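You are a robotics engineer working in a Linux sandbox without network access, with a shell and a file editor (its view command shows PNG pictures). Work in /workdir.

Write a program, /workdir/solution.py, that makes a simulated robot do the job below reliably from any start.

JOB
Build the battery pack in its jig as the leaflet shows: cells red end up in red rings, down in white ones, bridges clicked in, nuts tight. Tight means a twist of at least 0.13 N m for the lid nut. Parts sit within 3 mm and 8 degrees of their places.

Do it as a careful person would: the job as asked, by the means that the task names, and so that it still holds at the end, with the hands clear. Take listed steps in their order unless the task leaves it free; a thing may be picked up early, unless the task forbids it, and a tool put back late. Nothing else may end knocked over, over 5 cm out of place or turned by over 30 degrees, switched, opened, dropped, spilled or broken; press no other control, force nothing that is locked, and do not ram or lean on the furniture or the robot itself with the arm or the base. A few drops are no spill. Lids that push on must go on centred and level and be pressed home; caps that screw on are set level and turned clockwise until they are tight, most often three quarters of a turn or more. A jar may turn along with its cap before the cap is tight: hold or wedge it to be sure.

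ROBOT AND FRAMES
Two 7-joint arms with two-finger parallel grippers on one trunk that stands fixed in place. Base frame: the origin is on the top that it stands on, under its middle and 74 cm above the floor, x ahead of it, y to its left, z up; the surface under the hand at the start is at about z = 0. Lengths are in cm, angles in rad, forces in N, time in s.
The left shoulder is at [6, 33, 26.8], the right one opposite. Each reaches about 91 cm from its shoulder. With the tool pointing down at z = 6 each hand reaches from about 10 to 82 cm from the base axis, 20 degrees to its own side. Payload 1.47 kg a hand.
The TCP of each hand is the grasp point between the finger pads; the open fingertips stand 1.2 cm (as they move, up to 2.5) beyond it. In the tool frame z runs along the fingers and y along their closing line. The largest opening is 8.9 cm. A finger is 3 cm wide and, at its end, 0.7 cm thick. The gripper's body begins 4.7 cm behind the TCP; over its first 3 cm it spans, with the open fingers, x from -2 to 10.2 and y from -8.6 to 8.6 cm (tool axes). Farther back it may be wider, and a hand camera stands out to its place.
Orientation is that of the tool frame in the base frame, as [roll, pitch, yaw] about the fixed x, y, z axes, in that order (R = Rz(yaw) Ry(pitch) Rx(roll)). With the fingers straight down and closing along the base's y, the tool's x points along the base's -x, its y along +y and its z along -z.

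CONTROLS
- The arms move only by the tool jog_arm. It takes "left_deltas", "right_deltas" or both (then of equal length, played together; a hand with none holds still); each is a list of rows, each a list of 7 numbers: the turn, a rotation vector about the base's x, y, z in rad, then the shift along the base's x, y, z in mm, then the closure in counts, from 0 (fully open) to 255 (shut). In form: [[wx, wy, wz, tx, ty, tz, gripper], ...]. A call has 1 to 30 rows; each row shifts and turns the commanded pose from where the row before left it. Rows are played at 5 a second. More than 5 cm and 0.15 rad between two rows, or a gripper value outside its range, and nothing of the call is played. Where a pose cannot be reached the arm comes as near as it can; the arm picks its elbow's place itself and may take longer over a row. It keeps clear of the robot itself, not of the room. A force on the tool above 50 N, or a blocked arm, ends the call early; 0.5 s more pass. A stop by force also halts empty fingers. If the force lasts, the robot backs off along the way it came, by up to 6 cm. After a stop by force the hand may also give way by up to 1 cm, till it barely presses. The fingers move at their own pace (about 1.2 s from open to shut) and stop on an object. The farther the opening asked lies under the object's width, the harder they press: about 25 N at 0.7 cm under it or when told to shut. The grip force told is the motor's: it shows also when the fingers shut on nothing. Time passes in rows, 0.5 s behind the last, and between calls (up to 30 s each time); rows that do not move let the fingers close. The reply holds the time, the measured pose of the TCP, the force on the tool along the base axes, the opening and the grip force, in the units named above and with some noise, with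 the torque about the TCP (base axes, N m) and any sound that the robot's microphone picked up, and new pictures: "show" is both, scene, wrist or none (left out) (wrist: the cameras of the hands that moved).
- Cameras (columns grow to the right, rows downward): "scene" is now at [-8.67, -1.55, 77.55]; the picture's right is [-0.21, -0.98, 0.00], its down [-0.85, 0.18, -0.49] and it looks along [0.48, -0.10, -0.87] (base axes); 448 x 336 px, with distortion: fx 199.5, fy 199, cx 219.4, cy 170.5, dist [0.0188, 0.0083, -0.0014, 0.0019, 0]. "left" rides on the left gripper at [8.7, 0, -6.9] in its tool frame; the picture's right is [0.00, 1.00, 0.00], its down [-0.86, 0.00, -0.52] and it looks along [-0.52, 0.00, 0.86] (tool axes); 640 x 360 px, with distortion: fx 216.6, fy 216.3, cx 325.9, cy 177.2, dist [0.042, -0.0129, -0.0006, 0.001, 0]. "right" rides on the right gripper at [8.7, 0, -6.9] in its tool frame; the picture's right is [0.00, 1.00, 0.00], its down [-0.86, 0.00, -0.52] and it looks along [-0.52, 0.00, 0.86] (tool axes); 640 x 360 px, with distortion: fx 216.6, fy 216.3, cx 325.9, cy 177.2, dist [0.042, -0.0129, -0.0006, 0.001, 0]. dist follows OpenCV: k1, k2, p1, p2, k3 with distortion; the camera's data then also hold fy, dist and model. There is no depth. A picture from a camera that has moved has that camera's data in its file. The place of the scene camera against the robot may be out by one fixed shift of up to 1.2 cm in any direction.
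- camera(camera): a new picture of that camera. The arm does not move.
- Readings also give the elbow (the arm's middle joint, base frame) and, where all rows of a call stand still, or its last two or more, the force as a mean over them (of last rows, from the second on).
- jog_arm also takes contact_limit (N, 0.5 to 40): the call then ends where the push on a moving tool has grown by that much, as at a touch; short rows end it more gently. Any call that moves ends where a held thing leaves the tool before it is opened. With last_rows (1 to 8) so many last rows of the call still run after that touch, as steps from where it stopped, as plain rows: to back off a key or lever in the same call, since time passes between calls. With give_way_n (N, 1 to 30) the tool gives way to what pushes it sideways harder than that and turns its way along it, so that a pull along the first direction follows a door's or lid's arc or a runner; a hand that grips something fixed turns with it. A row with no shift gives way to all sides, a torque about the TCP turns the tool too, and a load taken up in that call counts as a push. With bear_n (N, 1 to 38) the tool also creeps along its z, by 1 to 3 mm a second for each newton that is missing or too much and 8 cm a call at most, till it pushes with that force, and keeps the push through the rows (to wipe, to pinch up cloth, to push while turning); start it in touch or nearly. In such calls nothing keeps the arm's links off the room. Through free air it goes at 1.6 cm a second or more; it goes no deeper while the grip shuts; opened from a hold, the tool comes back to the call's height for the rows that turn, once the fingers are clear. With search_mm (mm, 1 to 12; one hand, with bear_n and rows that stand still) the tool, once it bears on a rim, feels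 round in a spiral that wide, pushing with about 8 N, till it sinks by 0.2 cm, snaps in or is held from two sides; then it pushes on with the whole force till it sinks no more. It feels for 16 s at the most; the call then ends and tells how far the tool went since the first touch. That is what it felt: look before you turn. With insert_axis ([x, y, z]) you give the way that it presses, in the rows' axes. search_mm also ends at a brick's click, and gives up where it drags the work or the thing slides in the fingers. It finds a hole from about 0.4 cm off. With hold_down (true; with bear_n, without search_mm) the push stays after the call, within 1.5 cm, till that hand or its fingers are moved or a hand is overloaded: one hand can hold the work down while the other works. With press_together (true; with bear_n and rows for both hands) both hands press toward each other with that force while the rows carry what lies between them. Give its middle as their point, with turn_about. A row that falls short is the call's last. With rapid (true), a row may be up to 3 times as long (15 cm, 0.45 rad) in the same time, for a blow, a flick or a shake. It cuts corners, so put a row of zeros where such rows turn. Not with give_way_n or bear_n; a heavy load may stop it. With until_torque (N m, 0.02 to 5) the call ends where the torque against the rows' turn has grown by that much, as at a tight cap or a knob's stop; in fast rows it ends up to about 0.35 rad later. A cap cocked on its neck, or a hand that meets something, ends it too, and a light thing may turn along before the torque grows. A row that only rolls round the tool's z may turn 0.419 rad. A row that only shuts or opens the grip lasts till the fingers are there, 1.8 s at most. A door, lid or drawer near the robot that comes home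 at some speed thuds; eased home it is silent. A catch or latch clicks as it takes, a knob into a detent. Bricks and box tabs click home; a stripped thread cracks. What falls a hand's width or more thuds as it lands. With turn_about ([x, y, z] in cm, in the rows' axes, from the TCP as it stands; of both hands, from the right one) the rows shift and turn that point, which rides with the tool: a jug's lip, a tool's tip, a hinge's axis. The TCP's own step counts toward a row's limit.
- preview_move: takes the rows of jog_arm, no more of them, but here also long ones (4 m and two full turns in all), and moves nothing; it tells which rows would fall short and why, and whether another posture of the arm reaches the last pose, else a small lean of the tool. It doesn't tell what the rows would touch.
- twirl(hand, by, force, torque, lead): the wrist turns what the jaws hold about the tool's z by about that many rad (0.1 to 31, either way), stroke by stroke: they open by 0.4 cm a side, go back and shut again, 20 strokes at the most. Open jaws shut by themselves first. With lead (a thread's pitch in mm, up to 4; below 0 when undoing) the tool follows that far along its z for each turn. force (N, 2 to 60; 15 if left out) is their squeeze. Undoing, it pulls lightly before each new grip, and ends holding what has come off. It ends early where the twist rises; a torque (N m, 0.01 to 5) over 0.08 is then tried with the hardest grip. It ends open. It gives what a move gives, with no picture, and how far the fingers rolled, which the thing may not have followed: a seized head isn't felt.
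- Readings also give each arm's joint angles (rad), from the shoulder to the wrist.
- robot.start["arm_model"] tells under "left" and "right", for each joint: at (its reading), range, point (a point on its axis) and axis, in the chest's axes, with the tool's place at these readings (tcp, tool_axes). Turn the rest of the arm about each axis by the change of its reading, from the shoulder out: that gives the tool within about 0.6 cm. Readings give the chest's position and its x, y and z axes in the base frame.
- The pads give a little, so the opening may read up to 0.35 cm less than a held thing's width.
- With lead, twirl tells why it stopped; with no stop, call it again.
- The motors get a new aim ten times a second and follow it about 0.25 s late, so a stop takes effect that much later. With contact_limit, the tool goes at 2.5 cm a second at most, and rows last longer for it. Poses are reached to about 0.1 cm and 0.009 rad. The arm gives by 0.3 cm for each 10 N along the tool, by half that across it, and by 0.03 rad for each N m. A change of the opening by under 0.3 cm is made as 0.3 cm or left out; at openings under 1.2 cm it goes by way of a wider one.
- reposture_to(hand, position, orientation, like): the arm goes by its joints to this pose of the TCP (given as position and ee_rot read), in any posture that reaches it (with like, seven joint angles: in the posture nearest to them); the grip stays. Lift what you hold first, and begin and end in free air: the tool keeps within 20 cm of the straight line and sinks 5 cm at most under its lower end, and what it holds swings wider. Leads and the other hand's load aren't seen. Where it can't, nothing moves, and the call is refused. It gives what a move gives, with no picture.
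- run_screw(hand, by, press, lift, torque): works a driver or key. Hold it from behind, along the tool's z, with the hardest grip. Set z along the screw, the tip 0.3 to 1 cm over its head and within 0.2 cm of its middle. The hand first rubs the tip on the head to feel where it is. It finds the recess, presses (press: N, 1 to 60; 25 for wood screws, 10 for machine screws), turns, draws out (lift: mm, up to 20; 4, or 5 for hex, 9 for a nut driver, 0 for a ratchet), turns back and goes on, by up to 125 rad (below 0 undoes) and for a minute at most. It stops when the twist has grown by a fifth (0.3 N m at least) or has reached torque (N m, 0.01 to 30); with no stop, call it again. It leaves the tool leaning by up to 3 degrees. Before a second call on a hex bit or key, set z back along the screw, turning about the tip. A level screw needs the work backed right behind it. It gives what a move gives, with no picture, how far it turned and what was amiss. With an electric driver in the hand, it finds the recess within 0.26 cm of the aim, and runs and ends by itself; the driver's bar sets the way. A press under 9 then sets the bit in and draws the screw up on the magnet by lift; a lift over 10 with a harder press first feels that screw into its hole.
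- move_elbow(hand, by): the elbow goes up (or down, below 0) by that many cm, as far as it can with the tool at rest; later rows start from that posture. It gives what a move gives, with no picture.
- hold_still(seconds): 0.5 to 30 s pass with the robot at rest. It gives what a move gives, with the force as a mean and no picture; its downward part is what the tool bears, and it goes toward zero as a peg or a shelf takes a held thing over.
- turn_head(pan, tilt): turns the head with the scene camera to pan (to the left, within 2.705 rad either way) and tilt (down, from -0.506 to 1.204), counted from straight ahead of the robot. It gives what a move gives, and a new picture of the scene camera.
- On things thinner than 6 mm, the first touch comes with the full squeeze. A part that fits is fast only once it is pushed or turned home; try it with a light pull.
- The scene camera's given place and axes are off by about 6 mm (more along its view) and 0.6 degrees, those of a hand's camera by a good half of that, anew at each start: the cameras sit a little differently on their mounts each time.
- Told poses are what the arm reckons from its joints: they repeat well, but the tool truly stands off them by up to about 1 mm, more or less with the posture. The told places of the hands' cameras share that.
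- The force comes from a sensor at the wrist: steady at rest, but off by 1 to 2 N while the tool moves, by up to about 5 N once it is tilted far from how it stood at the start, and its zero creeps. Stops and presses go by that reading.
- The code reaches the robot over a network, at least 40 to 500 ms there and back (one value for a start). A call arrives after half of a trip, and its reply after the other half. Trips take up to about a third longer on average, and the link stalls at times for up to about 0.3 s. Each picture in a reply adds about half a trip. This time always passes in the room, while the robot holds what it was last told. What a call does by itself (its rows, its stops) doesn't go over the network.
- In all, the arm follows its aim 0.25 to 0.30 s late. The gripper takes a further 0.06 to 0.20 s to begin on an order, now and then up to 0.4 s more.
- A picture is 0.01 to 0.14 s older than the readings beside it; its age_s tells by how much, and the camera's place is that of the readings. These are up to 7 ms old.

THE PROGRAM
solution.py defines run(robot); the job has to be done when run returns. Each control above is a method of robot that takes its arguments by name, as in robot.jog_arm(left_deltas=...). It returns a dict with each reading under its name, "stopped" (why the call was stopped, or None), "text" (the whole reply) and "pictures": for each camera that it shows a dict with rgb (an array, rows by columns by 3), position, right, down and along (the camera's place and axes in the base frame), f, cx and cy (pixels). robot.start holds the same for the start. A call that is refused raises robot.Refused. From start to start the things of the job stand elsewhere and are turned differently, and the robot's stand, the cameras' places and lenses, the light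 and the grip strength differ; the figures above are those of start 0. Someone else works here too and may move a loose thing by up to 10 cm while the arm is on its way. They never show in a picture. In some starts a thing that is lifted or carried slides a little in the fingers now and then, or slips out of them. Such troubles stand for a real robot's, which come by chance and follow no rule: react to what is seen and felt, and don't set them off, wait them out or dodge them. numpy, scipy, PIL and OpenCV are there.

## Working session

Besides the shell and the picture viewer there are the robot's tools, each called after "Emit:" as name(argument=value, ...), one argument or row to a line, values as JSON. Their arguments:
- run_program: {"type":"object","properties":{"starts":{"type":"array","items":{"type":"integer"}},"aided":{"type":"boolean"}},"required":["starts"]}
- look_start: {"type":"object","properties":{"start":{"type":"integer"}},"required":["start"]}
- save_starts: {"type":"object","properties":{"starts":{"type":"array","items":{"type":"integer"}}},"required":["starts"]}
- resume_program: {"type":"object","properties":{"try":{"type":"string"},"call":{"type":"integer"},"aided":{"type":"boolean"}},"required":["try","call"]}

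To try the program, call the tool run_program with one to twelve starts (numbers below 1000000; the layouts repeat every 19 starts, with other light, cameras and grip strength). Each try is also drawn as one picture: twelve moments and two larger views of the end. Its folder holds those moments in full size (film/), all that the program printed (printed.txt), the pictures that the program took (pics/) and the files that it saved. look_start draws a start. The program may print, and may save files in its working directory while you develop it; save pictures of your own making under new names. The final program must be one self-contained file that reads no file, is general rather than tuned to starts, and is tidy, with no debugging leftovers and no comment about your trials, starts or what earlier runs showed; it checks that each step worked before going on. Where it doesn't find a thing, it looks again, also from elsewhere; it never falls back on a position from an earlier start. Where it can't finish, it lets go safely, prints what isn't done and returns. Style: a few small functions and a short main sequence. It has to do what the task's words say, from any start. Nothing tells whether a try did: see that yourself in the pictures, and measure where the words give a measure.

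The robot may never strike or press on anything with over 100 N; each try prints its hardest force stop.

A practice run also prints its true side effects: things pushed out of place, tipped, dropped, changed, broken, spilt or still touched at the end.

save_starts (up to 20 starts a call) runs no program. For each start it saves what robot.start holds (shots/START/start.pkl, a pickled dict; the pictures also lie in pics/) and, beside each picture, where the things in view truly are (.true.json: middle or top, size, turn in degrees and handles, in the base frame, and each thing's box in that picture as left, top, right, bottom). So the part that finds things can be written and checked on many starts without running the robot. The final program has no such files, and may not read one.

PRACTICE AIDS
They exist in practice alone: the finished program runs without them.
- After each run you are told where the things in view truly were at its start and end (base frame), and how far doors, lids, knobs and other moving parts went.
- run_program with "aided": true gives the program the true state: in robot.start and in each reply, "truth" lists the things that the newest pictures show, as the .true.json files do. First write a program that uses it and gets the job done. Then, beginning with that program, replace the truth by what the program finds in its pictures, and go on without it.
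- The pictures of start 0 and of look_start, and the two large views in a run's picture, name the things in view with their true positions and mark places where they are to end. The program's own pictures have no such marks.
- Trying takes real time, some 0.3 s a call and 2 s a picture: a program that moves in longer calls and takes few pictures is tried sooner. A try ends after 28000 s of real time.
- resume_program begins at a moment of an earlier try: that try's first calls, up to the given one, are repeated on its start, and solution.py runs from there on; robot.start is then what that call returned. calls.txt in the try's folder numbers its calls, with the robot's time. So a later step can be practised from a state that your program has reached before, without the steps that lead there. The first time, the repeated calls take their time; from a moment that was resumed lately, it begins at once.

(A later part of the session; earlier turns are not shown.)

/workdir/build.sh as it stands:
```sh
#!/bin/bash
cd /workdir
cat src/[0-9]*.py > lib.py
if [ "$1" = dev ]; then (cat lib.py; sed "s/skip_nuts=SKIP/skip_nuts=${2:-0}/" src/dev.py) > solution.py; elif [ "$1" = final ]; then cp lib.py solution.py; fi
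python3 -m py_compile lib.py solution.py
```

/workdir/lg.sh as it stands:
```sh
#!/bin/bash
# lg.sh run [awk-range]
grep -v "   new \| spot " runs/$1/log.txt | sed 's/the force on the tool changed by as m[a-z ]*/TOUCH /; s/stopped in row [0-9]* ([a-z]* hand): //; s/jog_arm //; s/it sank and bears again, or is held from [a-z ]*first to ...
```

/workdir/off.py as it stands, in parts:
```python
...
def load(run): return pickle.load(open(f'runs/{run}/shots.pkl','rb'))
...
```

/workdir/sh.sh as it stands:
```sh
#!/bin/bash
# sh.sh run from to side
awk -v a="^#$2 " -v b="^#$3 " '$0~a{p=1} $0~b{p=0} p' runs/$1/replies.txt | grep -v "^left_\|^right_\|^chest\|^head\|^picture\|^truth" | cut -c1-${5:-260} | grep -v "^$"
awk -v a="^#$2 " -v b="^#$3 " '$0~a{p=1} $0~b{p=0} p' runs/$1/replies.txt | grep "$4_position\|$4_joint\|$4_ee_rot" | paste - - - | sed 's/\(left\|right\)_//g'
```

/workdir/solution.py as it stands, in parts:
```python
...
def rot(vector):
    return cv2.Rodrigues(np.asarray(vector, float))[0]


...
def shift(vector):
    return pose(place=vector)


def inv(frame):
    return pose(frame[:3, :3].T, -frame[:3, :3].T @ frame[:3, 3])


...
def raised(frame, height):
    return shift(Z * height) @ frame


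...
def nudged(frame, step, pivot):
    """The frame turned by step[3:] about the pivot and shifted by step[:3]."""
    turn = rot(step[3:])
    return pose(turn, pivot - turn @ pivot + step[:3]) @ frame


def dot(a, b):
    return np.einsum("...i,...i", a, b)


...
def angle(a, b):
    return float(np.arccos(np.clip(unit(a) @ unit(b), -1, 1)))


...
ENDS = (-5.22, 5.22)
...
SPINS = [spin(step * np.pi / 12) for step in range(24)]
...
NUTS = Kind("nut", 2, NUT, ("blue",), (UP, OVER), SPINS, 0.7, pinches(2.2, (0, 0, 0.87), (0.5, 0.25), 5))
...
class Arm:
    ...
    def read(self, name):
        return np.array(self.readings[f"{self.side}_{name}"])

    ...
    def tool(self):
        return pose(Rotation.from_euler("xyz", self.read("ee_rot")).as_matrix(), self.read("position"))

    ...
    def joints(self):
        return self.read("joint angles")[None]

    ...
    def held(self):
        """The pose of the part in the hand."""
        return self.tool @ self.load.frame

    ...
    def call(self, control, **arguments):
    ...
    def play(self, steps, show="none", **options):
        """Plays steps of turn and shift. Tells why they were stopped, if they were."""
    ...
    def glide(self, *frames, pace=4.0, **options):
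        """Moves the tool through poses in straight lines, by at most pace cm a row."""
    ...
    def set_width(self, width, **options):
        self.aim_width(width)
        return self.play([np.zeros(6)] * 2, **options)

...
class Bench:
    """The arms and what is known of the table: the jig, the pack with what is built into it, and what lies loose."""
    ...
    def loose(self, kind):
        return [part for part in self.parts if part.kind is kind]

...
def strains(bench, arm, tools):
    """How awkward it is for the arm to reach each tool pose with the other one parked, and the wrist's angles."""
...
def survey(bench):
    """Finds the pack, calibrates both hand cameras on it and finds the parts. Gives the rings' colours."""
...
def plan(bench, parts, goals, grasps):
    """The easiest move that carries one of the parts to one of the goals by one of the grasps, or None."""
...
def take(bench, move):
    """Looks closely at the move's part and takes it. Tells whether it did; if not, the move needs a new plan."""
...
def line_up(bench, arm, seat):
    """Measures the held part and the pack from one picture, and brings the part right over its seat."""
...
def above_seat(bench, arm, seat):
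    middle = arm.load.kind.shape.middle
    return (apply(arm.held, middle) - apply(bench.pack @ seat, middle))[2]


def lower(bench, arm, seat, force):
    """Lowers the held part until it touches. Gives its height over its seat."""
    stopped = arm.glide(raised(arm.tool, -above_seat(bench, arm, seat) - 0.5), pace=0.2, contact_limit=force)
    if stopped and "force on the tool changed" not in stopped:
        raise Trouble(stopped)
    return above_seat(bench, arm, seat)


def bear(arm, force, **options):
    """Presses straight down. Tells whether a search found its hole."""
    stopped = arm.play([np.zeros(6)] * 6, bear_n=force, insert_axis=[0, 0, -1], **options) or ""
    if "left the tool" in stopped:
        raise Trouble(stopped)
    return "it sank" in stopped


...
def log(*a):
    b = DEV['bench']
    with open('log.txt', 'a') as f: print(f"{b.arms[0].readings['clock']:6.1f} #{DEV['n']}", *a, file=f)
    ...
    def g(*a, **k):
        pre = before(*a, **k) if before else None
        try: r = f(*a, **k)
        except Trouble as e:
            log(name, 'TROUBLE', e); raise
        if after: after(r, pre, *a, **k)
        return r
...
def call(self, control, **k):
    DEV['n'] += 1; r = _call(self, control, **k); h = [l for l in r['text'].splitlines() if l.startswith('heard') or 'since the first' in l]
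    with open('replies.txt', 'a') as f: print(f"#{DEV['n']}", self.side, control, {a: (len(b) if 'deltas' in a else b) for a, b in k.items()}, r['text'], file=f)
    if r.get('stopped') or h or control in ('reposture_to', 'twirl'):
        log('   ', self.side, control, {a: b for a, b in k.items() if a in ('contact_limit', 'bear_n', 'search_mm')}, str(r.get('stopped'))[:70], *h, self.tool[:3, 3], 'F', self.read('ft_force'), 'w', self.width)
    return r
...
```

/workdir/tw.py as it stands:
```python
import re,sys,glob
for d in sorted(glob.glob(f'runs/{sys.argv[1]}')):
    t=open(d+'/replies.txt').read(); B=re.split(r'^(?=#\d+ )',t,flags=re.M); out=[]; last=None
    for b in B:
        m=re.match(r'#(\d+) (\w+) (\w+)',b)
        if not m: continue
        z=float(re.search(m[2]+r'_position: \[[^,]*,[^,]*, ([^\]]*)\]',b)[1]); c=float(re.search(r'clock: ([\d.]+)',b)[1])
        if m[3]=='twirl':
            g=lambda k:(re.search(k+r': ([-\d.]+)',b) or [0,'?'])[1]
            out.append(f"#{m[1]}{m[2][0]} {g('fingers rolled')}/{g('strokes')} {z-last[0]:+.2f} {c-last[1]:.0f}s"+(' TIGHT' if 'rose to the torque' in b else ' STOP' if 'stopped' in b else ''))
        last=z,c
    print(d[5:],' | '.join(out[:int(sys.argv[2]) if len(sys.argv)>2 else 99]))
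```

```bash
cd /workdir; grep -v " spot " runs/015_start69/log.txt | awk '$1>395 && $1<545' | cut -c1-150 | grep -v "regain\|recover\|search\|SEATED False"; echo; grep -v " spot " runs/015_start75/log.txt | awk '$1>305 && $1<345' | cut -c1-150 | grep -v "regain\|recover\|search\|SEATED False"; grep "new bridge" runs/015_start69/log.txt | head -3;  grep "new bridge" runs/015_start75/log.txt | head -3; grep -A14 "^12\b\|start 12\|layout 12" truth_all.txt | head -5
```

```text
 397.6 #129 inspect [-0.01 -0.15 -0.  ] [-0.02  0.26 -0.08] [0.63, 0.44, 0.19, 0.23] bridge [28.43 -9.2  14.21] t0 y179.7 err [0.03 0.1  0.01] t1 y-90
 400.3 #130 line_up pack [28.49 -9.35] -90.50 0.59 resid [-0.03  0.  ]
 402.9 #131     left jog_arm {'contact_limit': 5} stopped in row 8 (left hand): the force on the tool changed by as much [28.53 -9.51 11.11] F [ 0.2 -
 402.9 #131 lower 0.16
 405.1 #132     left jog_arm {'bear_n': 20} None heard: snap [28.65 -9.6  10.94] F [-4.3  7.2 20.1] w 1.4
 409.4 #134 SEATED True 0.96 0.98 bridge [28.49 -9.35  8.4 ] t0 y-0.5 err [-0.11  0.15  0.  ] t0 y-90.0
 409.4 #134 plan None
 409.4 #134 plan None
 409.4 #134 plan_handover None
 409.4 #134 attempt TROUBLE there is no way to take a bridge
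 430.2 #138    new bridge [ 7.32 -7.07  1.  ] t44 y120.6
 430.2 #138 plan None
 430.2 #138 plan None
 430.2 #138 plan_handover None
 430.2 #138 attempt TROUBLE there is no way to take a bridge
 454.3 #143    new bridge [ 7.32 -7.06  0.98] t43 y121.5
 454.3 #143 plan None
 454.3 #143 plan None
 454.3 #143 plan_handover None
 454.3 #143 attempt TROUBLE there is no way to take a bridge
 477.7 #148    new bridge [ 7.29 -7.04  1.  ] t44 y121.1
 477.7 #148 plan None
 477.7 #148 plan None
 477.7 #148 plan_handover None
 477.7 #148 attempt TROUBLE there is no way to take a bridge
 501.1 #153    new bridge [ 7.32 -7.12  0.99] t44 y120.9
 501.1 #153 plan None
 501.1 #153 plan None
 501.1 #153 plan_handover None
 501.1 #153 attempt TROUBLE there is no way to take a bridge
 524.0 #158    new bridge [ 7.31 -7.21  0.7 ] t0 y117.2
 524.0 #158 plan left cost 3.2 g0.0 w1.4 lean 0,0 yaw -63,-0 from [ 7.31 -7.21  0.7 ]
 530.3 #159 refresh True [0.24 0.01] [0.56, 0.51, 0.51, 0.55] bridge [ 7.11 -7.35  0.7 ] t0 y116.8 err [-0.09  0.15  0.  ] t0 y27.0
 541.1 #164 grip 1.4

 307.2 #101     left jog_arm {'bear_n': 20} None heard: snap [34.04  2.98 10.93] F [-10.2   6.2  20.3] w 1.4
 311.8 #103 SEATED True 0.97 0.98 bridge [33.48  3.32  8.4 ] t0 y0.2 err [-0.12  0.22  0.  ] t0 y-90.0
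 311.8 #103 plan None
 311.8 #103 plan None
 311.8 #103 plan_handover None
 311.8 #103 attempt TROUBLE there is no way to take a bridge
 329.3 #107    new bridge [ 21.76 -23.52   1.17] t14 y24.6
 329.3 #107 plan None
 329.3 #107 plan left cost 3.0 g0.3 w1.4 lean 4,15 yaw 25,60 from [ 21.76 -23.52   1.17]
 335.6 #108 refresh True [0.06 0.09] [0.41, 0.55, 0.9, 0.82] bridge [ 21.78 -23.63   1.17] t16 y22.8 err [-0.02  0.27 -0.03] t14 y-68.0
 337.4 #109 plan None
 337.4 #109 plan left cost 4.3 g2.3 w1.4 lean 9,15 yaw 25,60 from [ 21.78 -23.63   1.17]
 340.0 #110 refresh True [0.01 0.01] [0.9, 0.82, 0.86, 0.84] bridge [ 21.77 -23.62   1.17] t16 y22.4 err [-0.03  0.28 -0.03] t14 y-68.0
  70.1 #19    new bridge [ 19.84 -36.74   1.5 ] t0 y130.7
  70.1 #19    new bridge [ 6.68 -7.37  0.7 ] t90 y117.0
  70.1 #19    new bridge [ 19.9  -14.19   1.5 ] t0 y105.2
  46.0 #12    new bridge [ 21.65 -24.19   0.64] t14 y23.4
  46.0 #12    new bridge [19.96 -0.31  0.86] t68 y91.6
  46.0 #12    new bridge [ 14.48 -13.9    0.7 ] t0 y59.0
== start 12 [37.33, 11.88, 31.94] [34.91, -17.78, 33.32] [-3.137, -0.004, -3.138] [3.14, 0.0, 3.142] [-0.175, 1.147] [0.02, -0.01, 26.8]
   battery pack l [55.2, -21.1, 13.3] [42.0, 19.3, 26.5] -88.0 0 [0.0, 26.5]
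   contact bridge [7.2, -7.5, 0.7] [1.4, 5.0, 1.4] 27.0 0 [0.0, 1.4]
   contact bridge [19.7, -36.9, 1.5] [1.4, 5.0, 1.4] -139.0 0 [0.8, 2.2]
   contact bridge [19.8, -14.3, 1.5] [1.4, 5.0, 1.4] 16.0 0 [0.8, 2.2]
```

```bash
cd /workdir; ./lg.sh 015_start61 | awk '$1>440 && $1<640' | cut -c1-160; echo;  ./lg.sh 015_start60 | awk '$1>345 && $1<430' | cut -c1-160
```

```text
 444.6 #147 refresh True [0.19 0.17] [0.68, 0.77, 0.65, 0.75] bridge [15.65 -4.12 1.15] t13 y123.7 err [-0.35 -0.12 -0.05] t41 y-137.0
 453.9 #152 grip 1.22
 461.0 #154 inspect [-0. 0.16 0.57] [0.02 0.04 0.19] [0.33, 0.42, 0.27, 0.19] bridge [28.44 2.87 13.64] t0 y179.5 err [-0.16 -0.13 -0.46] t71 y-94.0
 463.1 #155 line_up pack [28.45 5.5 ] -89.88 0.57 resid [-0.02 0.02]
 465.7 #156 left {'cl': 5} TOUCH [28.63 2.72 12.14] F [-1.2 -2.1 9.2] w 0.0
 465.7 #156 lower 0.45
 474.4 #157 left {'bear_n': 9, 'search_mm': 5} the held thing left the tool; the comman the left tool went since the first touch: [0.36, -0.45, -0.21] [28.99 2.
 474.4 #157 attempt TROUBLE the held thing left the tool; the commanded pose is now the measured one
 474.4 #157 regain
 474.4 #157 recover
 484.9 #161 left reposture_to {} None [33.93 2.84 21.5 ] F [-0.3 -0.8 0.4] w 8.87
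 494.7 #164 SEATED True 0.6 0.71 bridge [28.45 2.9 8.4 ] t0 y0.1 err [-0.35 0.1 -0.4 ] t90 y179.0
 494.7 #164 finish
 494.7 #164 plan left cost 0.4 g0.0 w0.1 lean 0,0 yaw 0,0 from [28.45 2.9 8.4 ]
 506.7 #169 plan left cost 0.9 g0.0 w1.4 lean 0,0 yaw 90,90 from [ 29.28 -11.61 2.9 ]
 512.3 #170 refresh True [0.2 0. ] [0.57, 0.6, 0.94, 0.93] board [ 29.26 -11.4 2.9 ] t0 y-89.8 err [-0.04 0.1 -0. ] t0 y-90.0
 519.4 #173 grip 1.39
 524.4 #175 inspect [-0.06 -0.04 -0. ] [ 0.01 -2.21 -0.2 ] [0.87, 0.86, 0.87, 0.52] board [21.41 5.53 14.59] t2 y-89.8 err [0.01 0.03 0.39] t2 y-90.0
 526.9 #176 line_up pack [28.52 5.68] -89.63 0.52 resid [-0.03 -0.03]
 530.8 #177 left {'cl': 7} TOUCH [28.62 4.37 12.93] F [-0.3 -1. 0.4] w 1.39
 530.8 #177 lower 0.75
 548.2 #178 left {'bear_n': 9, 'search_mm': 5} None the left tool went since the first touch: [0.27, -0.05, -0.03] [28.91 4.3 12.87] F [-6.6 3.6 10.3] w 1.39
 549.6 #179 left {'cl': 7} TOUCH [28.98 4.28 12.91] F [-2.8 0. 3.5] w 1.39
 549.6 #179 lower 0.73
 565.8 #180 left {'bear_n': 9, 'search_mm': 5} None the left tool went since the first touch: [-1.19, -0.06, 0.05] [27.77 4.17 12.96] F [5.4 0.7 8.1] w 1.39
 568.0 #181 inspect [-0. 0.02 -0. ] [-0.01 -0.46 0.03] [0.85, 0.85, 0.85, 0.52] board [21.06 5.86 14.12] t1 y-90.0 err [-0.04 0.06 0.32] t0 y-90.0
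 570.4 #182 line_up pack [28.47 5.56] -89.54 0.56 resid [-0.01 -0.01]
 574.2 #183 left {'cl': 7} TOUCH [28.57 4.28 12.77] F [ 0.4 -0.8 1. ] w 1.39
 574.2 #183 lower 0.60
 591.6 #184 left {'bear_n': 9, 'search_mm': 5} None the left tool went since the first touch: [-0.05, 0.27, -0.08] [28.49 4.5 12.66] F [-2.2 -3.8 9.5] w 1.39
 593.0 #185 left {'cl': 7} TOUCH [28.52 4.5 12.66] F [-0.8 -1.1 1.6] w 1.39
 593.0 #185 lower 0.47
 596.6 #187 SEATED True 0.83 0.94 board [28.47 5.56 10.3 ] t0 y-89.5 err [-0.03 -0.14 -0.2 ] t2 y-90.0
 596.6 #187 plan left cost 1.4 g0.0 w5.6 lean 0,0 yaw 90,90 from [ 36.5 -11.53 1.5 ]
 601.1 #188 refresh True [0.12 0. ] [0.56, 0.83, 0.86, 0.85] lid [ 36.5 -11.41 1.5 ] t0 y-89.8 err [-0. 0.09 0. ] t0 y-90.0
 608.5 #191 grip 5.61
 610.0 #192 left {} the held thing left the tool; the comman [ 36.58 -11.41 5.31] F [-0.3 -1.2 0.2] w 4.25
 610.0 #192 attempt TROUBLE the held thing left the tool; the commanded pose is now the measured one
 610.0 #192 regain
 610.0 #192 recover
 631.8 #198 left reposture_to {} None [22.94 5.56 23.17] F [-0.4 -1. -0.3] w 8.84
 633.5 #199 SEATED False 0.22 0.03 lid [28.47 5.56 10.1 ] t0 y-89.5 err [-7.93 17.06 8.6 ] t0 y-90.0
 633.5 #199 search
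 633.5 #199 plan left cost 1.5 g0.0 w5.6 lean 0,0 yaw -90,-90 from [ 36.37 -11.49 1.5 ]

 347.5 #123 refresh True [0.2 0. ] [0.66, 0.97, 0.86, 0.87] bridge [ 17.39 -11.72 1.17] t14 y3.3 err [-0.01 -0.22 -0.13] t9 y-87.0
 353.8 #126 grip 1.44
 358.7 #128 inspect [0. 0.14 0. ] [0.03 0.35 0.03] [0.6, 0.6, 0.23, 0.23] bridge [28.54 -4.81 14.19] t0 y-179.8 err [ 0.04 -0.21 -0.11] t6 y-90.0
 360.9 #129 line_up pack [28.5 -4.66] -89.92 0.68 resid [0.02 0.01]
 363.5 #130 left {'cl': 5} TOUCH [28.58 -4.51 11.29] F [-0.3 0.1 0.9] w 1.44
 363.5 #130 lower 0.14
 369.9 #133 attempt TROUBLE a bridge did not click in
 369.9 #133 regain
 369.9 #133 recover
 386.9 #137 SEATED True 0.92 1.0 bridge [28.5 -4.66 8.4 ] t0 y0.1 err [-0.1 -0.16 -0.1 ] t0 y-89.0
 386.9 #137 finish
 386.9 #137 plan left cost 0.3 g0.0 w0.1 lean 0,0 yaw 0,0 from [28.5 -4.66 8.4 ]
 395.1 #140 left {'bear_n': 28} None heard: snap [28.65 -4.86 11.52] F [-5.6 8. 26.9] w 0.0
 399.3 #142 plan None
 399.3 #142 plan left cost 6.0 g2.3 w1.4 lean 30,30 yaw -62,-30 from [22.43 -1.62 1.5 ]
 407.1 #143 refresh True [0.07 0. ] [0.68, 0.92, 0.87, 0.87] bridge [22.36 -1.6 1.5 ] t0 y117.5 err [-0.04 -0.1 0. ] t0 y27.0
 412.1 #145 grip 1.4
 413.6 #146 set_down
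 421.8 #148 left {'cl': 4} TOUCH [35.84 7.53 4.21] F [-0.1 0.2 1.6] w 1.4
 425.6 #150 regain
 425.6 #150 recover
 427.2 #151 plan left cost 1.7 g0.0 w1.4 lean 0,0 yaw -30,0 from [36. 7.31 1.5 ]
```

```bash
cd /workdir; python3 tw.py '015*' 3; for s in 57 59 60 61 65 67 69 72 73 74 75; do echo "== $s"; ./lg.sh 015_start$s | grep -m1 -B6 twirl | grep "inspect\|TOUCH\|lower\|search_mm" | cut -c1-150; done
```

```text
015_start57 #177l 20.595/7 -0.13 64s | #178l 15.132/7 -0.26 70s TIGHT | #190l 3.84/2 -0.27 21s STOP
015_start59 #227r 18.5/7 -0.33 62s | #228r 10.437/7 -0.20 66s TIGHT | #238r 12.549/7 -0.19 64s
015_start60 #209r 17.104/6 -0.30 60s | #210r 12.566/6 -0.14 60s | #211r 0.663/2 -0.04 24s TIGHT
015_start61 #218l 19.722/7 -0.26 64s | #219l 6.318/5 -0.19 46s TIGHT
015_start65 #191r 18.675/7 -0.11 63s | #192r 11.397/6 -0.15 58s TIGHT | #215r 18.5/7 +0.45 62s
015_start66 
015_start67 #223l 19.722/7 -0.20 63s | #224l 10.245/6 -0.18 58s TIGHT | #239l 19.722/7 +0.41 63s
015_start69 #206r 4.363/2 +0.04 23s STOP | #207r 3.142/2 -0.08 20s STOP | #208r 0.0/0 +0.00 2s STOP
015_start72 #182r 18.326/7 -0.37 62s | #183r 13.596/8 -0.25 80s | #184r 0.035/2 +0.03 12s TIGHT
015_start73 #200r 15.882/6 -0.16 60s | #201r 14.608/7 -0.15 69s TIGHT | #214r 17.104/6 +0.17 61s
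015_start74 #191r 18.5/7 -0.40 62s | #192r 12.566/6 -0.25 62s | #193r 1.71/4 +0.02 32s TIGHT
015_start75 #202r 18.5/7 -0.24 62s | #203r 11.798/6 -0.13 60s | #204r 0.489/2 -0.04 16s TIGHT
== 57
 458.4 #173 inspect [-0. 0.19 0. ] [ 0.03 0.23 -0. ] [0.79, 0.79, 0.14, 0.13] nut [33.78 0.67 14.11] t0 y-103.8 err [ 0.18 -0.03 0.01] t4 y-24.0
 463.8 #176 left {'cl': 3} TOUCH [33.59 0.59 14.25] F [-0.3 0.8 0.5] w 2.19
 463.8 #176 lower 0.53
== 59
 684.5 #223 inspect [-0.01 0.01 0. ] [ 0.01 0.28 -0. ] [0.8, 0.8, 0.1, 0.12] nut [28.6 -4.21 14.13] t0 y-120.2 err [ 0. -0.01 -0.07] t1 y-77.0
 690.8 #226 right {'cl': 3} TOUCH [28.52 -4.22 13.97] F [0.2 0.2 1.2] w 2.11
 690.8 #226 lower 0.32
== 60
 548.6 #206 inspect [-0.01 -0.03 -0. ] [ 0. 0.35 -0. ] [0.77, 0.77, 0.12, 0.12] nut [28.58 0.65 14.15] t0 y119.9 err [-0.02 -0.05 -0.05] t0 y-12.0
 553.1 #208 right {'cl': 3} TOUCH [28.48 0.75 14.07] F [-0.2 0.5 0.1] w 2.16
 553.1 #208 lower 0.35
== 61
 679.3 #215 inspect [-0.03 0.08 0. ] [-0.01 0.14 -0. ] [0.67, 0.67, 0.07, 0.1] nut [28.37 10.93 14.17] t0 y165.8 err [-0.13 0.03 -0.03] t2 y75.0
 684.0 #217 left {'cl': 3} TOUCH [28.43 10.78 14.02] F [-1.2 -1.4 0.5] w 2.21
 684.0 #217 lower 0.35
== 65
 577.3 #185 inspect [-0.01 -0.04 -0. ] [ 0. 0.25 -0. ] [0.63, 0.63, 0.07, 0.11] nut [28.56 -9.27 14.18] t0 y-165.8 err [ 0.06 0.03 -0.02] t0 y155.0
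 586.6 #190 right {'cl': 3} TOUCH [28.56 -9.25 14.02] F [-1. 0.6 0.5] w 2.16
 586.6 #190 lower 0.34
== 67
 608.2 #220 inspect [-0.01 0.08 0. ] [0. 0.35 0. ] [0.59, 0.59, 0.06, 0.13] nut [28.75 0.77 14.14] t0 y-164.7 err [ 0.25 -0.03 -0.06] t2 y-89.0
 612.3 #222 left {'cl': 3} TOUCH [28.84 0.78 14.04] F [-0.8 -0.3 0.8] w 2.11
 612.3 #222 lower 0.33
== 69
 656.0 #203 inspect [-0.01 0.01 -0. ] [ 0. 0.4 -0. ] [0.64, 0.21, 0.08, 0.09] nut [28.7 -4.4 14.08] t0 y-76.0 err [-0. 0.1 -0.02] t3 y-47.0
 661.3 #205 right {'cl': 3} TOUCH [28.63 -4.27 14.08] F [-1. 0.3 -3.2] w 2.2
 661.3 #205 lower 0.42
== 72
 484.6 #179 inspect [-0.01 0.1 0. ] [ 0. 0.3 -0. ] [0.65, 0.32, 0.12, 0.14] nut [33.58 -4.37 14.14] t0 y-179.8 err [-0.02 0.03 -0.06] t1 y26.0
 488.8 #181 right {'cl': 3} TOUCH [33.57 -4.23 14. ] F [ 0.4 -1.6 0.8] w 2.2
 488.8 #181 lower 0.29
== 73
 576.0 #197 inspect [0. 0.05 0. ] [ 0.01 -0.03 -0. ] [0.71, 0.7, 0.13, 0.12] nut [28.59 10.68 14.12] t0 y104.6 err [-0.01 -0.12 0.02] t1 y-76.0
 580.2 #199 right {'cl': 3} TOUCH [28.51 10.71 14.01] F [-0.6 -1.1 0.7] w 2.21
 580.2 #199 lower 0.35
== 74
 537.6 #187 inspect [-0.01 0.02 -0. ] [ 0. -0.04 0. ] [0.6, 0.02, 0.07, 0.1] nut [33.58 -4.21 14.18] t0 y-135.1 err [-0.02 0.09 -0.02] t0 y59.0
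 543.0 #190 right {'cl': 3} TOUCH [33.49 -4.29 14.02] F [ 0. -0.1 0.2] w 2.12
 543.0 #190 lower 0.31
== 75
 603.5 #199 inspect [-0.03 0.01 -0. ] [-0. 0.11 -0. ] [0.72, 0.73, 0.11, 0.11] nut [33.61 5.65 14.21] t0 y-119.6 err [0.11 0.05 0.01] t0 y-40.0
 608.0 #201 right {'cl': 3} TOUCH [33.61 5.75 14.03] F [0.1 0.5 0.2] w 2.16
 608.0 #201 lower 0.31
```

```bash
cd /workdir; grep -A45 "twirl" runs/015_start74/replies.txt | head -70 | grep -v "^right_\|^chest\|^head\|elbow" | cut -c1-330; cat runs/015_start*/log.txt | awk '/refresh True/{k=$0; sub(/.*\] /,"",k)} /refresh/{for(i=1;i<=NF;i++) if($i~/^(cell|upper|bridge|board|lid|nut)$/) kind=$i} / grip /{if($4!="TROUBLE") printf "%s %.2f\n", kind,$4}' | sort | uniq -c | awk '{printf "%s:%s x%s, ",$2,$3,$1}'
```

```text
#191 right twirl {'hand': 'right', 'by': 31, 'lead': 0.7, 'torque': 0.17} clock: 605.2
left_position: [26.49, 64.76, 40.2]
left_ee_rot: [3.126, 0.0, -0.424]
left_ft_force: [0.1, 0.1, 0.8]
left_mean force: [0.24, 0.12, 0.85]
left_moment: [0.0, 0.02, 0.01]
left_gripper_width: 5.52
left_gripper_force: 0.0
left_joint angles: [-0.948, -0.295, -0.04, 1.84, -0.01, 1.611, -1.41]
fingers rolled: 18.5
strokes: 7
#192 right twirl {'hand': 'right', 'by': 31, 'lead': 0.7, 'torque': 0.17} clock: 667.1
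left_position: [26.49, 64.76, 40.2]
left_ee_rot: [3.126, 0.0, -0.424]
left_ft_force: [0.5, 0.2, 0.9]
left_mean force: [0.44, 0.11, 0.99]
left_moment: [-0.02, 0.06, 0.02]
left_gripper_width: 5.52
left_gripper_force: 0.1
left_joint angles: [-0.948, -0.295, -0.042, 1.84, -0.01, 1.611, -1.41]
fingers rolled: 12.566
strokes: 6
#193 right twirl {'hand': 'right', 'by': 31, 'lead': 0.7, 'torque': 0.17} clock: 699.1
left_position: [26.49, 64.76, 40.2]
left_ee_rot: [3.126, 0.0, -0.424]
left_ft_force: [0.3, 0.2, 1.1]
left_mean force: [0.34, 0.2, 1.15]
left_moment: [-0.02, 0.04, 0.02]
left_gripper_width: 5.52
left_gripper_force: 0.0
left_joint angles: [-0.948, -0.295, -0.042, 1.84, -0.01, 1.611, -1.41]
board:1.39 x2, board:1.40 x9, bridge:1.22 x1, bridge:1.39 x6, bridge:1.40 x26, bridge:1.43 x1, bridge:1.44 x1, bridge:1.48 x1, bridge:1.57 x1, bridge:4.99 x2, bridge:5.00 x6, bridge:5.01 x2, bridge:5.02 x1, cell:1.79 x8, cell:1.80 x12, cell:1.81 x6, cell:1.82 x4, cell:1.83 x3, cell:1.84 x36, cell:1.85 x8, lid:5.59 x3, lid:5.60 x7, lid:5.61 x3, nut:0.00 x7, nut:2.11 x13, nut:2.12 x2, nut:2.13 x3, nut:2.16 x10, nut:2.19 x1, nut:2.20 x5, nut:2.21 x11, nut:2.23 x1, nut:2.24 x1, upper:6.07 x3, upper:6.08 x8, upper:6.09 x1, 
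```

```bash
cd /workdir
python3 - <<'E'
import pickle,numpy as np
S=pickle.load(open('shots/0/start.pkl','rb')); print([k for k in S]); 
for s in ('left','right'):
    m=S['arm_model'][s]; print(m['range'][6], np.dot(m['axis'][6],np.array(m['tool_axes'])[2]))
E
cat > src/exp_nut.py <<'E'


def roll(arm, by, axis, **o):
    n = int(abs(by) / 0.41) + 1
    return arm.play([np.r_[-Z * by / n, 0, 0, 0]] * n + [np.zeros(6)], turn_about=axis, **o)
def st(arm): return f"p{arm.tool[:3,3]} lean{np.degrees(angle(arm.tool[:3,2],-Z)):.1f} F{arm.read('ft_force')} M{arm.read('moment')} w{arm.width} j7 {arm.joints[0,6]:.2f}"
def run(robot):
    bench = Bench(robot); survey(bench); kind = NUTS
    seat = shift([ENDS[0], 0, 10])
    while True:
        parts = [p for p in bench.loose(kind) if p.frame[2, 2] > 0.998]
        move = plan(bench, parts, bench.pack @ seat @ kind.turns, [g for g in kind.grasps if g.cost < .1])
        if take(bench, move): break
    arm = move.arm
    seats = seat @ np.array(SPINS); c, w = strains(bench, arm, bench.pack @ seats @ inv(arm.load.frame))
    seat = seats[np.argmin(c + 3 * abs(w + 2.2))]
    rng = np.random.default_rng(int(abs(robot.start['left_position'][0]) * 100))
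    trials = [(0, 0, 4, 0), (0, 0, 1, 0), (0, 0, 4, 1), (0.12, 0, 4, 1), (0.12, 0, 4, 0), (0, 3, 4, 1), (0, 3, 4, 0), (0.2, 0, 4, 1), (0, 6, 4, 1), (0, 0, 2, 1), (0.3, 0, 4, 1), (0, 10, 4, 1)]
    try:
      for off, tilt, by, give in trials:
        d = rot(Z * rng.uniform(0, 6.3)) @ X
        s = shift(d * off) @ nudged(seat, np.r_[0, 0, 0, d * np.radians(tilt)], seat[:3, 3] + Z * .5)
        line_up(bench, arm, s); h = lower(bench, arm, s, 3)
        log('TRIAL', off, tilt, by, give, f'h {h:.2f}', st(arm))
        axis = (arm.held[:3, 3] - arm.tool[:3, 3]).tolist(); o = dict(give_way_n=3) if give else {}
        bear(arm, 4); log(f'  bear {above_seat(bench, arm, s):.2f}', st(arm))
        r = roll(arm, by, axis, bear_n=4, insert_axis=[0, 0, -1], until_torque=0.1, **o); log(f'  roll {above_seat(bench, arm, s):.2f}', st(arm), str(r)[:80])
        r = arm.glide(raised(arm.tool, 0.7), pace=0.1, contact_limit=9); log(f'  pull {above_seat(bench, arm, s):.2f}', 'HELD' if r else 'FREE', st(arm))
        if r:
            bear(arm, 2); axis = (arm.held[:3, 3] - arm.tool[:3, 3]).tolist()
            r = roll(arm, -by - 0.6, axis, bear_n=2, insert_axis=[0, 0, -1], give_way_n=3)
            r = arm.glide(raised(arm.tool, 0.7), pace=0.1, contact_limit=9); log('  undo', 'HELD' if r else 'FREE', st(arm))
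            if r:
                arm.call('twirl', hand=arm.side, by=-4, lead=-0.7); r = arm.glide(raised(arm.tool, 0.7), pace=0.1, contact_limit=9); log('  undo2', 'HELD' if r else 'FREE', st(arm))
                if r or arm.width < 1.9 or arm.width > 2.4: break
    except Exception: log(traceback.format_exc())
E
./build.sh dev 0; cat src/exp_nut.py >> solution.py; python3 -m py_compile solution.py
```

```text
['stopped', 'text', 'clock', 'left_position', 'left_ee_rot', 'left_ft_force', 'left_moment', 'left_gripper_width', 'left_gripper_force', 'left_joint angles', 'left_elbow', 'right_position', 'right_ee_rot', 'right_ft_force', 'right_moment', 'right_gripper_width', 'right_gripper_force', 'right_joint angles', 'right_elbow', 'chest position', 'chest axes', 'head pan, tilt', 'pictures', 'arm_model']
[-3.05433, 3.05433] -1.00000085
[-3.05433, 3.05433] 1.00000185
```

```bash
cd /workdir; sed -i 's/abs(w + 2.2)/abs(w - 2.0 * arm.outward)/' src/exp_nut.py; ./build.sh dev 0; cat src/exp_nut.py >> solution.py; python3 -m py_compile solution.py
```

```text
(no output)
```

Emit:
run_program(
  starts=[57,65,73],
  aided=true,
)

```text
start 57: the program ran to its end; ended at 227 s after 87 calls; force stops 0; side effects: pack base was pushed out of place; pack nut1 is still touched; picture: runs/016_start57/film.png
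truly, at the start (base frame, cm): pack cell middle [25.2, 19.0, 4.1], turned 61.0 degrees; pack cell middle [27.3, 12.5, 4.1], turned -90.0 degrees; pack cell middle [27.3, 8.0, 4.1], turned -90.0 degrees; pack cell middle [32.8, 17.0, 4.1], turned -90.0 degrees; pack cell middle [32.8, 12.5, 4.1], turned -90.0 degrees; pack cell middle [32.8, 8.0, 4.1], turned -90.0 degrees; upper cell holder middle [39.0, 10.4, 2.1], turned 84.0 degrees; protection board middle [32.3, -31.1, 2.3], turned 76.0 degrees; pack lid middle [43.9, -20.8, 1.5], turned -101.0 degrees; contact bridge middle [31.2, -14.6, 1.5], turned -136.0 degrees; contact bridge middle [22.3, -10.8, 1.5], turned -168.0 degrees; contact bridge middle [24.0, -33.0, 1.5], turned -73.0 degrees; lid nut middle [45.4, -4.5, 1.5], turned -10.0 degrees; lid nut middle [41.7, -7.1, 1.5], turned -90.0 degrees; battery pack leaflet middle [60.8, -7.6, 13.3], turned -86.0 degrees; lower cell holder middle [33.5, -4.5, 6.1], turned -90.0 degrees
truly, at the end (base frame, cm): pack cell middle [25.2, 19.0, 4.1], turned 61.0 degrees; pack cell middle [27.3, 12.5, 4.1], turned -90.0 degrees; pack cell middle [27.3, 8.0, 4.1], turned -90.0 degrees; pack cell middle [32.8, 17.0, 4.1], turned -90.0 degrees; pack cell middle [32.8, 12.8, 4.1], turned -90.0 degrees; pack cell middle [32.3, 8.2, 4.2], turned -91.0 degrees; upper cell holder middle [37.7, 12.2, 2.1], turned 62.0 degrees; protection board middle [32.3, -31.1, 2.3], turned 76.0 degrees; pack lid middle [43.9, -20.8, 1.5], turned -101.0 degrees; contact bridge middle [31.2, -14.6, 1.5], turned -136.0 degrees; contact bridge middle [22.3, -10.8, 1.5], turned -168.0 degrees; contact bridge middle [24.0, -33.0, 1.5], turned -73.0 degrees; lid nut middle [46.6, -4.5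, 1.1], turned -90.0 degrees; lid nut middle [33.2, 0.2, 15.3], turned -43.0 degrees; lower cell holder middle [34.5, 6.6, 11.5], turned 89.0 degrees; battery assembly jig middle [33.5, -4.5, 1.1], turned -90.0 degrees

start 65: the program ran to its end; ended at 114 s after 26 calls; force stops 0; side effects: pack base was pushed out of place; pack nut1 is still touched; pack nut1 does not stay where it was left; picture: runs/016_start65/film.png
truly, at the start (base frame, cm): pack cell middle [19.0, 9.5, 4.1], turned -30.0 degrees; pack cell middle [22.3, 2.5, 4.1], turned -90.0 degrees; pack cell middle [22.3, -2.0, 4.1], turned -90.0 degrees; pack cell middle [27.8, 7.0, 4.1], turned -90.0 degrees; pack cell middle [27.8, 2.5, 4.1], turned -90.0 degrees; pack cell middle [27.8, -2.0, 4.1], turned -90.0 degrees; upper cell holder middle [35.0, 13.8, 2.1], turned -165.0 degrees; protection board middle [29.3, -31.5, 2.9], turned -90.0 degrees; pack lid middle [38.7, -38.5, 1.5], turned 75.0 degrees; contact bridge middle [17.1, -18.6, 1.5], turned 14.0 degrees; contact bridge middle [20.1, -42.2, 1.5], turned -14.0 degrees; contact bridge middle [21.0, -29.7, 1.5], turned 83.0 degrees; lid nut middle [34.5, -9.0, 1.5], turned -169.0 degrees; lid nut middle [35.1, -15.3, 1.5], turned 140.0 degrees; battery pack leaflet middle [55.0, -7.0, 13.3], turned -86.0 degrees; lower cell holder middle [28.5, -14.5, 6.1], turned -90.0 degrees
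truly, at the end (base frame, cm): pack cell middle [19.0, 9.5, 4.1], turned -30.0 degrees; pack cell middle [22.3, 2.5, 4.1], turned -90.0 degrees; pack cell middle [27.8, 7.0, 4.1], turned -90.0 degrees; pack cell middle [27.8, 2.5, 4.1], turned -90.0 degrees; pack cell middle [27.5, -1.3, 4.2], turned -90.0 degrees; upper cell holder middle [35.0, 13.8, 2.1], turned -165.0 degrees; protection board middle [29.3, -31.5, 2.9], turned -90.0 degrees; pack lid middle [38.7, -38.5, 1.5], turned 75.0 degrees; contact bridge middle [17.1, -18.6, 1.5], turned 14.0 degrees; contact bridge middle [20.1, -42.2, 1.5], turned -14.0 degrees; contact bridge middle [21.0, -29.7, 1.5], turned 83.0 degrees; lid nut middle [34.5, -9.0, 1.5], turned -169.0 degrees; lid nut middle [28.6, -9.8, 15.2], turned -150.0 degrees; lower cell holder middle [24.2, -4.5, 11.9], turned 149.0 degrees; battery assembly jig middle [28.5, -14.5, 1.1], turned -90.0 degrees; battery pack leaflet middle [55.0, -7.0, 13.3], turned -86.0 degrees

start 73: the program ran to its end; ended at 219 s after 86 calls; force stops 0; side effects: pack base was pushed out of place; pack nut0 is still touched; picture: runs/016_start73/film.png
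truly, at the start (base frame, cm): pack cell middle [20.0, 26.6, 4.1], turned -64.0 degrees; pack cell middle [22.3, 22.5, 4.1], turned -90.0 degrees; pack cell middle [22.3, 18.0, 4.1], turned -90.0 degrees; pack cell middle [27.8, 27.0, 4.1], turned -90.0 degrees; pack cell middle [27.8, 22.5, 4.1], turned -90.0 degrees; pack cell middle [27.8, 18.0, 4.1], turned -90.0 degrees; upper cell holder middle [15.8, 11.2, 2.0], turned -171.0 degrees; protection board middle [29.3, -16.6, 2.8], turned -91.0 degrees; pack lid middle [36.5, -11.5, 1.5], turned -90.0 degrees; contact bridge middle [14.7, -13.9, 0.7], turned 19.0 degrees; contact bridge middle [25.9, -6.6, 1.5], turned -60.0 degrees; contact bridge middle [18.7, -20.3, 1.5], turned -41.0 degrees; lid nut middle [40.3, 8.1, 1.5], turned -93.0 degrees; lid nut middle [36.7, 2.9, 1.5], turned -90.0 degrees; battery pack leaflet middle [57.2, 4.4, 13.3], turned -93.0 degrees; lower cell holder middle [28.5, 5.5, 6.1], turned -90.0 degrees
truly, at the end (base frame, cm): pack cell middle [20.0, 26.6, 4.1], turned -64.0 degrees; pack cell middle [22.3, 22.5, 4.1], turned -90.0 degrees; pack cell middle [22.3, 18.0, 4.1], turned -90.0 degrees; pack cell middle [27.8, 27.0, 4.1], turned -90.0 degrees; pack cell middle [27.8, 22.5, 4.1], turned -90.0 degrees; pack cell middle [27.3, 18.3, 4.2], turned -90.0 degrees; upper cell holder middle [15.8, 11.2, 2.0], turned -171.0 degrees; protection board middle [29.3, -16.7, 2.8], turned -90.0 degrees; pack lid middle [36.5, -11.5, 1.5], turned -90.0 degrees; contact bridge middle [14.7, -13.9, 0.7], turned 19.0 degrees; contact bridge middle [25.9, -6.6, 1.5], turned -60.0 degrees; contact bridge middle [18.7, -20.3, 1.5], turned -41.0 degrees; lid nut middle [28.3, 10.0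, 15.1], turned -90.0 degrees; lid nut middle [36.7, 2.9, 1.5], turned -90.0 degrees; lower cell holder middle [30.3, 15.2, 9.8], turned 69.0 degrees; battery assembly jig middle [28.5, 5.5, 1.1], turned -90.0 degrees
```

```bash
cd /workdir; for s in 57 65 73; do echo == $s; grep -A14 -m1 "TRIAL" runs/016_start$s/log.txt | cut -c1-220; done; grep -m1 -A25 "until_torque" runs/016_start57/replies.txt | grep -v "^left_\|^right_\|^chest\|^head" | cut -c1-400
```

```text
== 57
  80.8 #21 TRIAL 0 0 4 0 h 0.53 p[33.53  0.75 14.24] lean0.3 F[0.3 0.5 0.6] M[ 0.07 -0.02  0.  ] w2.13 j7 1.92
  82.8 #22   bear 0.36 p[33.48  0.73 14.07] lean0.2 F[0.7 2.5 2.7] M[ 0.11 -0.09  0.01] w2.13 j7 1.92
  85.9 #23   roll 0.32 p[33.65  0.65 14.03] lean0.3 F[-0.3  4.9  3.1] M[0.24 0.   0.02] w2.13 j7 -2.08 None
  88.3 #24   pull 0.93 FREE p[33.59  0.47 14.64] lean0.3 F[-0.1  0.1 -0.5] M[ 0.07 -0.02  0.  ] w2.13 j7 -2.08
  96.7 #26 inspect [-0.01  0.01 -0.  ] [-0.01  0.24  0.  ] [0.8, 0.08, 0.14, 0.17] nut [33.74  0.63 14.19] t1 y-119.4 err [ 0.24  0.03 -0.11] t1 y-44.0
  98.3 #27 line_up pack [33.65 -4.59] -89.63 0.22 resid [-0.05  0.02]
  99.9 #28     left jog_arm {'contact_limit': 3} stopped in row 5 (left hand): the force on the tool changed by as much [33.52  0.71 14.77] F [-0.4 -0.2  0.2] w 2.13
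  99.9 #28 lower 1.06
  99.9 #28 TRIAL 0 0 1 0 h 1.06 p[33.52  0.71 14.77] lean1.0 F[-0.4 -0.2  0.2] M[-0.04  0.01  0.  ] w2.13 j7 1.89
 101.8 #29   bear 1.03 p[33.5   0.75 14.74] lean1.0 F[-0.5 -1.4  2.9] M[-0.02 -0.07 -0.02] w2.13 j7 1.89
 103.3 #30   roll 1.07 p[33.67  0.83 14.78] lean0.9 F[-1.2  0.   4.8] M[0.27 0.05 0.06] w2.16 j7 0.91 None
 105.8 #31   pull 1.54 FREE p[33.65  0.81 15.25] lean1.1 F[-0.3 -0.1 -0.7] M[-0.02 -0.01  0.  ] w2.13 j7 0.89
 109.1 #32 inspect [ 0.    0.01 -0.  ] [-0.    0.22  0.  ] [0.64, 0.14, 0.18, 0.16] nut [33.66  0.64 14.2 ] t0 y-119.7 err [ 0.26  0.04 -0.1 ] t6 y-45.0
 114.0 #36 line_up pack [33.65 -4.59] -89.63 0.18 resid [ 0.04 -0.  ]
 115.3 #37     left jog_arm {'contact_limit': 3} stopped in row 3 (left hand): the force on the tool changed by as much [33.49  0.65 15.16] F [-0.4 -0.2  0.1] w 2.13
== 65
  95.1 #21 TRIAL 0 0 4 0 h 0.36 p[28.51 -9.23 14.09] lean0.7 F[0.7 0.  0.7] M[0.  0.1 0. ] w2.21 j7 1.52
  97.2 #22   bear 0.35 p[28.53 -9.24 14.08] lean0.6 F[-0.1  0.7  3. ] M[ 0.05  0.15 -0.01] w2.21 j7 1.52
 100.7 #23   roll 0.30 p[28.52 -9.28 14.03] lean0.4 F[-0.6  0.3  3.4] M[-0.16  0.02  0.02] w2.21 j7 -2.28 None
 103.3 #24   pull 0.79 FREE p[28.56 -9.26 14.52] lean0.5 F[ 0.4  0.1 -0.8] M[ 0.03  0.06 -0.01] w2.21 j7 -2.28
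 113.2 #26 travel TROUBLE the arm fell short of a pose
 113.2 #26 line_up TROUBLE the arm fell short of a pose
 113.2 #26 Traceback (most recent call last):
  File "solution.py", line 1621, in run
    line_up(bench, arm, s); h = lower(bench, arm, s, 3)
    ~~~~~~~^^^^^^^^^^^^^^^
  File "solution.py", line 1548, in g
    try: r = f(*a, **k)
             ~^^^^^^^^^
  File "solution.py", line 1345, in line_up
    travel(bench, arm, shift(aside) @ over, show="wrist")
== 73
  81.7 #22 TRIAL 0 0 4 0 h 0.39 p[28.56 10.65 14.06] lean0.1 F[-0.1  0.1  0.4] M[ 0.01 -0.04 -0.01] w2.21 j7 2.03
  83.5 #23   bear 0.39 p[28.58 10.64 14.06] lean0.1 F[-0.9  0.9  2.7] M[ 0.02 -0.01 -0.03] w2.21 j7 2.03
  87.0 #24   roll 0.40 p[28.85 10.62 14.07] lean0.1 F[-0.8  4.2  4.2] M[-0.02 -0.02  0.01] w2.21 j7 -1.73 None
  89.2 #25   pull 1.02 FREE p[28.87 10.54 14.69] lean0.0 F[ 0.  -0.1 -0.9] M[ 0.07 -0.01 -0.01] w2.21 j7 -1.72
  97.5 #27 inspect [-0.02 -0.01  0.  ] [-0.02  0.4  -0.  ] [0.81, 0.81, 0.16, 0.17] nut [28.71 10.5  14.19] t0 y-105.3 err [ 0.11  0.   -0.01] t1 y-79.0
 101.9 #31 line_up pack [28.63  5.41] -90.12 0.2 resid [0.09 0.01]
 103.2 #32     left jog_arm {'contact_limit': 3} stopped in row 4 (left hand): the force on the tool changed by as much [28.54 10.63 15.18] F [ 0.5 -1.7  0.9] w 2.21
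 103.2 #32 lower 1.51
 103.2 #32 TRIAL 0 0 1 0 h 1.51 p[28.54 10.63 15.18] lean0.2 F[ 0.5 -1.7  0.9] M[-0.09  0.   -0.03] w2.21 j7 1.96
 105.0 #33   bear 1.53 p[28.51 10.72 15.2 ] lean0.2 F[ 0.2 -2.4  3.5] M[-0.06  0.01 -0.01] w2.21 j7 1.96
 106.8 #34   roll 1.57 p[28.55 10.87 15.24] lean0.5 F[-0.1 -1.3  2.2] M[ 0.04 -0.02 -0.01] w2.21 j7 1.03 None
 109.0 #35   pull 2.17 FREE p[28.6  10.94 15.84] lean0.4 F[-0.1 -0.2 -1.1] M[-0.02 -0.02 -0.01] w2.21 j7 1.02
 112.2 #36 inspect [-0.  0.  0.] [ 0.01 -0.06  0.  ] [0.84, 0.84, 0.18, 0.17] nut [28.64 10.54 14.08] t0 y-105.4 err [ 0.14 -0.06 -0.02] t0 y-80.0
 116.8 #40 line_up pack [28.63  5.41] -90.12 0.21 resid [ 0.   -0.17]
 118.0 #41     left jog_arm {'contact_limit': 3} stopped in row 3 (left hand): the force on the tool changed by as much [28.54 10.44 15.14] F [-0.6 -0.9  0.4] w 2.21
#23 left jog_arm {'left_deltas': 11, 'show': 'none', 'turn_about': [0.1297294763511303, -0.08309837587062929, -2.9103444986277776], 'bear_n': 4, 'insert_axis': [0, 0, -1], 'until_torque': 0.1} clock: 85.9
left joints allow a turn about the tool's z of: [0.873, -5.061]
#24 left jog_arm {'left_deltas': 8, 'show': 'none', 'contact_limit': 9} clock: 88.3
```

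```bash
cd /workdir; python3 - <<'E'
s=open('src/exp_nut.py').read()
a=s.index("        r = arm.glide(raised(arm.tool, 0.7), pace=0.1, contact_limit=9); log(f'  pull"); b=s.index("    except Exception")
s=s[:a]+'''        held = pulled(arm)
        for k in range(3):
            if not held: break
            bear(arm, 2); axis = (arm.held[:3, 3] - arm.tool[:3, 3]).tolist()
            if k: arm.set_width(2.9); roll(arm, 2, axis); arm.set_width(0)
            r = roll(arm, -2 if k else -by - 0.3, axis, bear_n=2, insert_axis=[0, 0, -1], give_way_n=3)
            held = pulled(arm)
        if held: break
    except Exception: log(traceback.format_exc())
def pulled(arm):
    arm.glide(raised(arm.tool, 0.5), pace=0.2); arm.play([np.zeros(6)] * 3, show='wrist'); T = arm.readings['truth']
    h = [t for t in T if t['name'] == 'lower cell holder'][0]; n = min([t for t in T if t['name'] == 'lid nut'], key=lambda t: -t['centre'][2])
    held = h['centre'][2] > 6.2 or h['tilt'] > 0
    log('  pull', 'HELD' if held else 'FREE', h['centre'], h['tilt'], 'nut', n['centre'], n['tilt'], arm.read('mean force'))
    if held: arm.glide(raised(arm.tool, -0.45), pace=0.2)
    return held
'''
s=s.replace("trials = [(0, 0, 4, 0), (0, 0, 1, 0), (0, 0, 4, 1), (0.12, 0, 4, 1), (0.12, 0, 4, 0), (0, 3, 4, 1), (0, 3, 4, 0), (0.2, 0, 4, 1), (0, 6, 4, 1), (0, 0, 2, 1), (0.3, 0, 4, 1), (0, 10, 4, 1)]","trials = [(0, 0, 1, 1), (0, 0, 2, 1), (0, 0, 3.5, 1), (0.12, 0, 3.5, 1), (0.12, 0, 3.5, 0), (0, 3, 3.5, 1), (0, 3, 3.5, 0), (0.2, 0, 3.5, 1), (0, 6, 3.5, 1), (0.3, 0, 3.5, 1), (0, 10, 3.5, 1)]")
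open('src/exp_nut.py','w').write(s)
E
./build.sh dev 0; cat src/exp_nut.py >> solution.py; python3 -m py_compile solution.py
```

```text
(no output)
```

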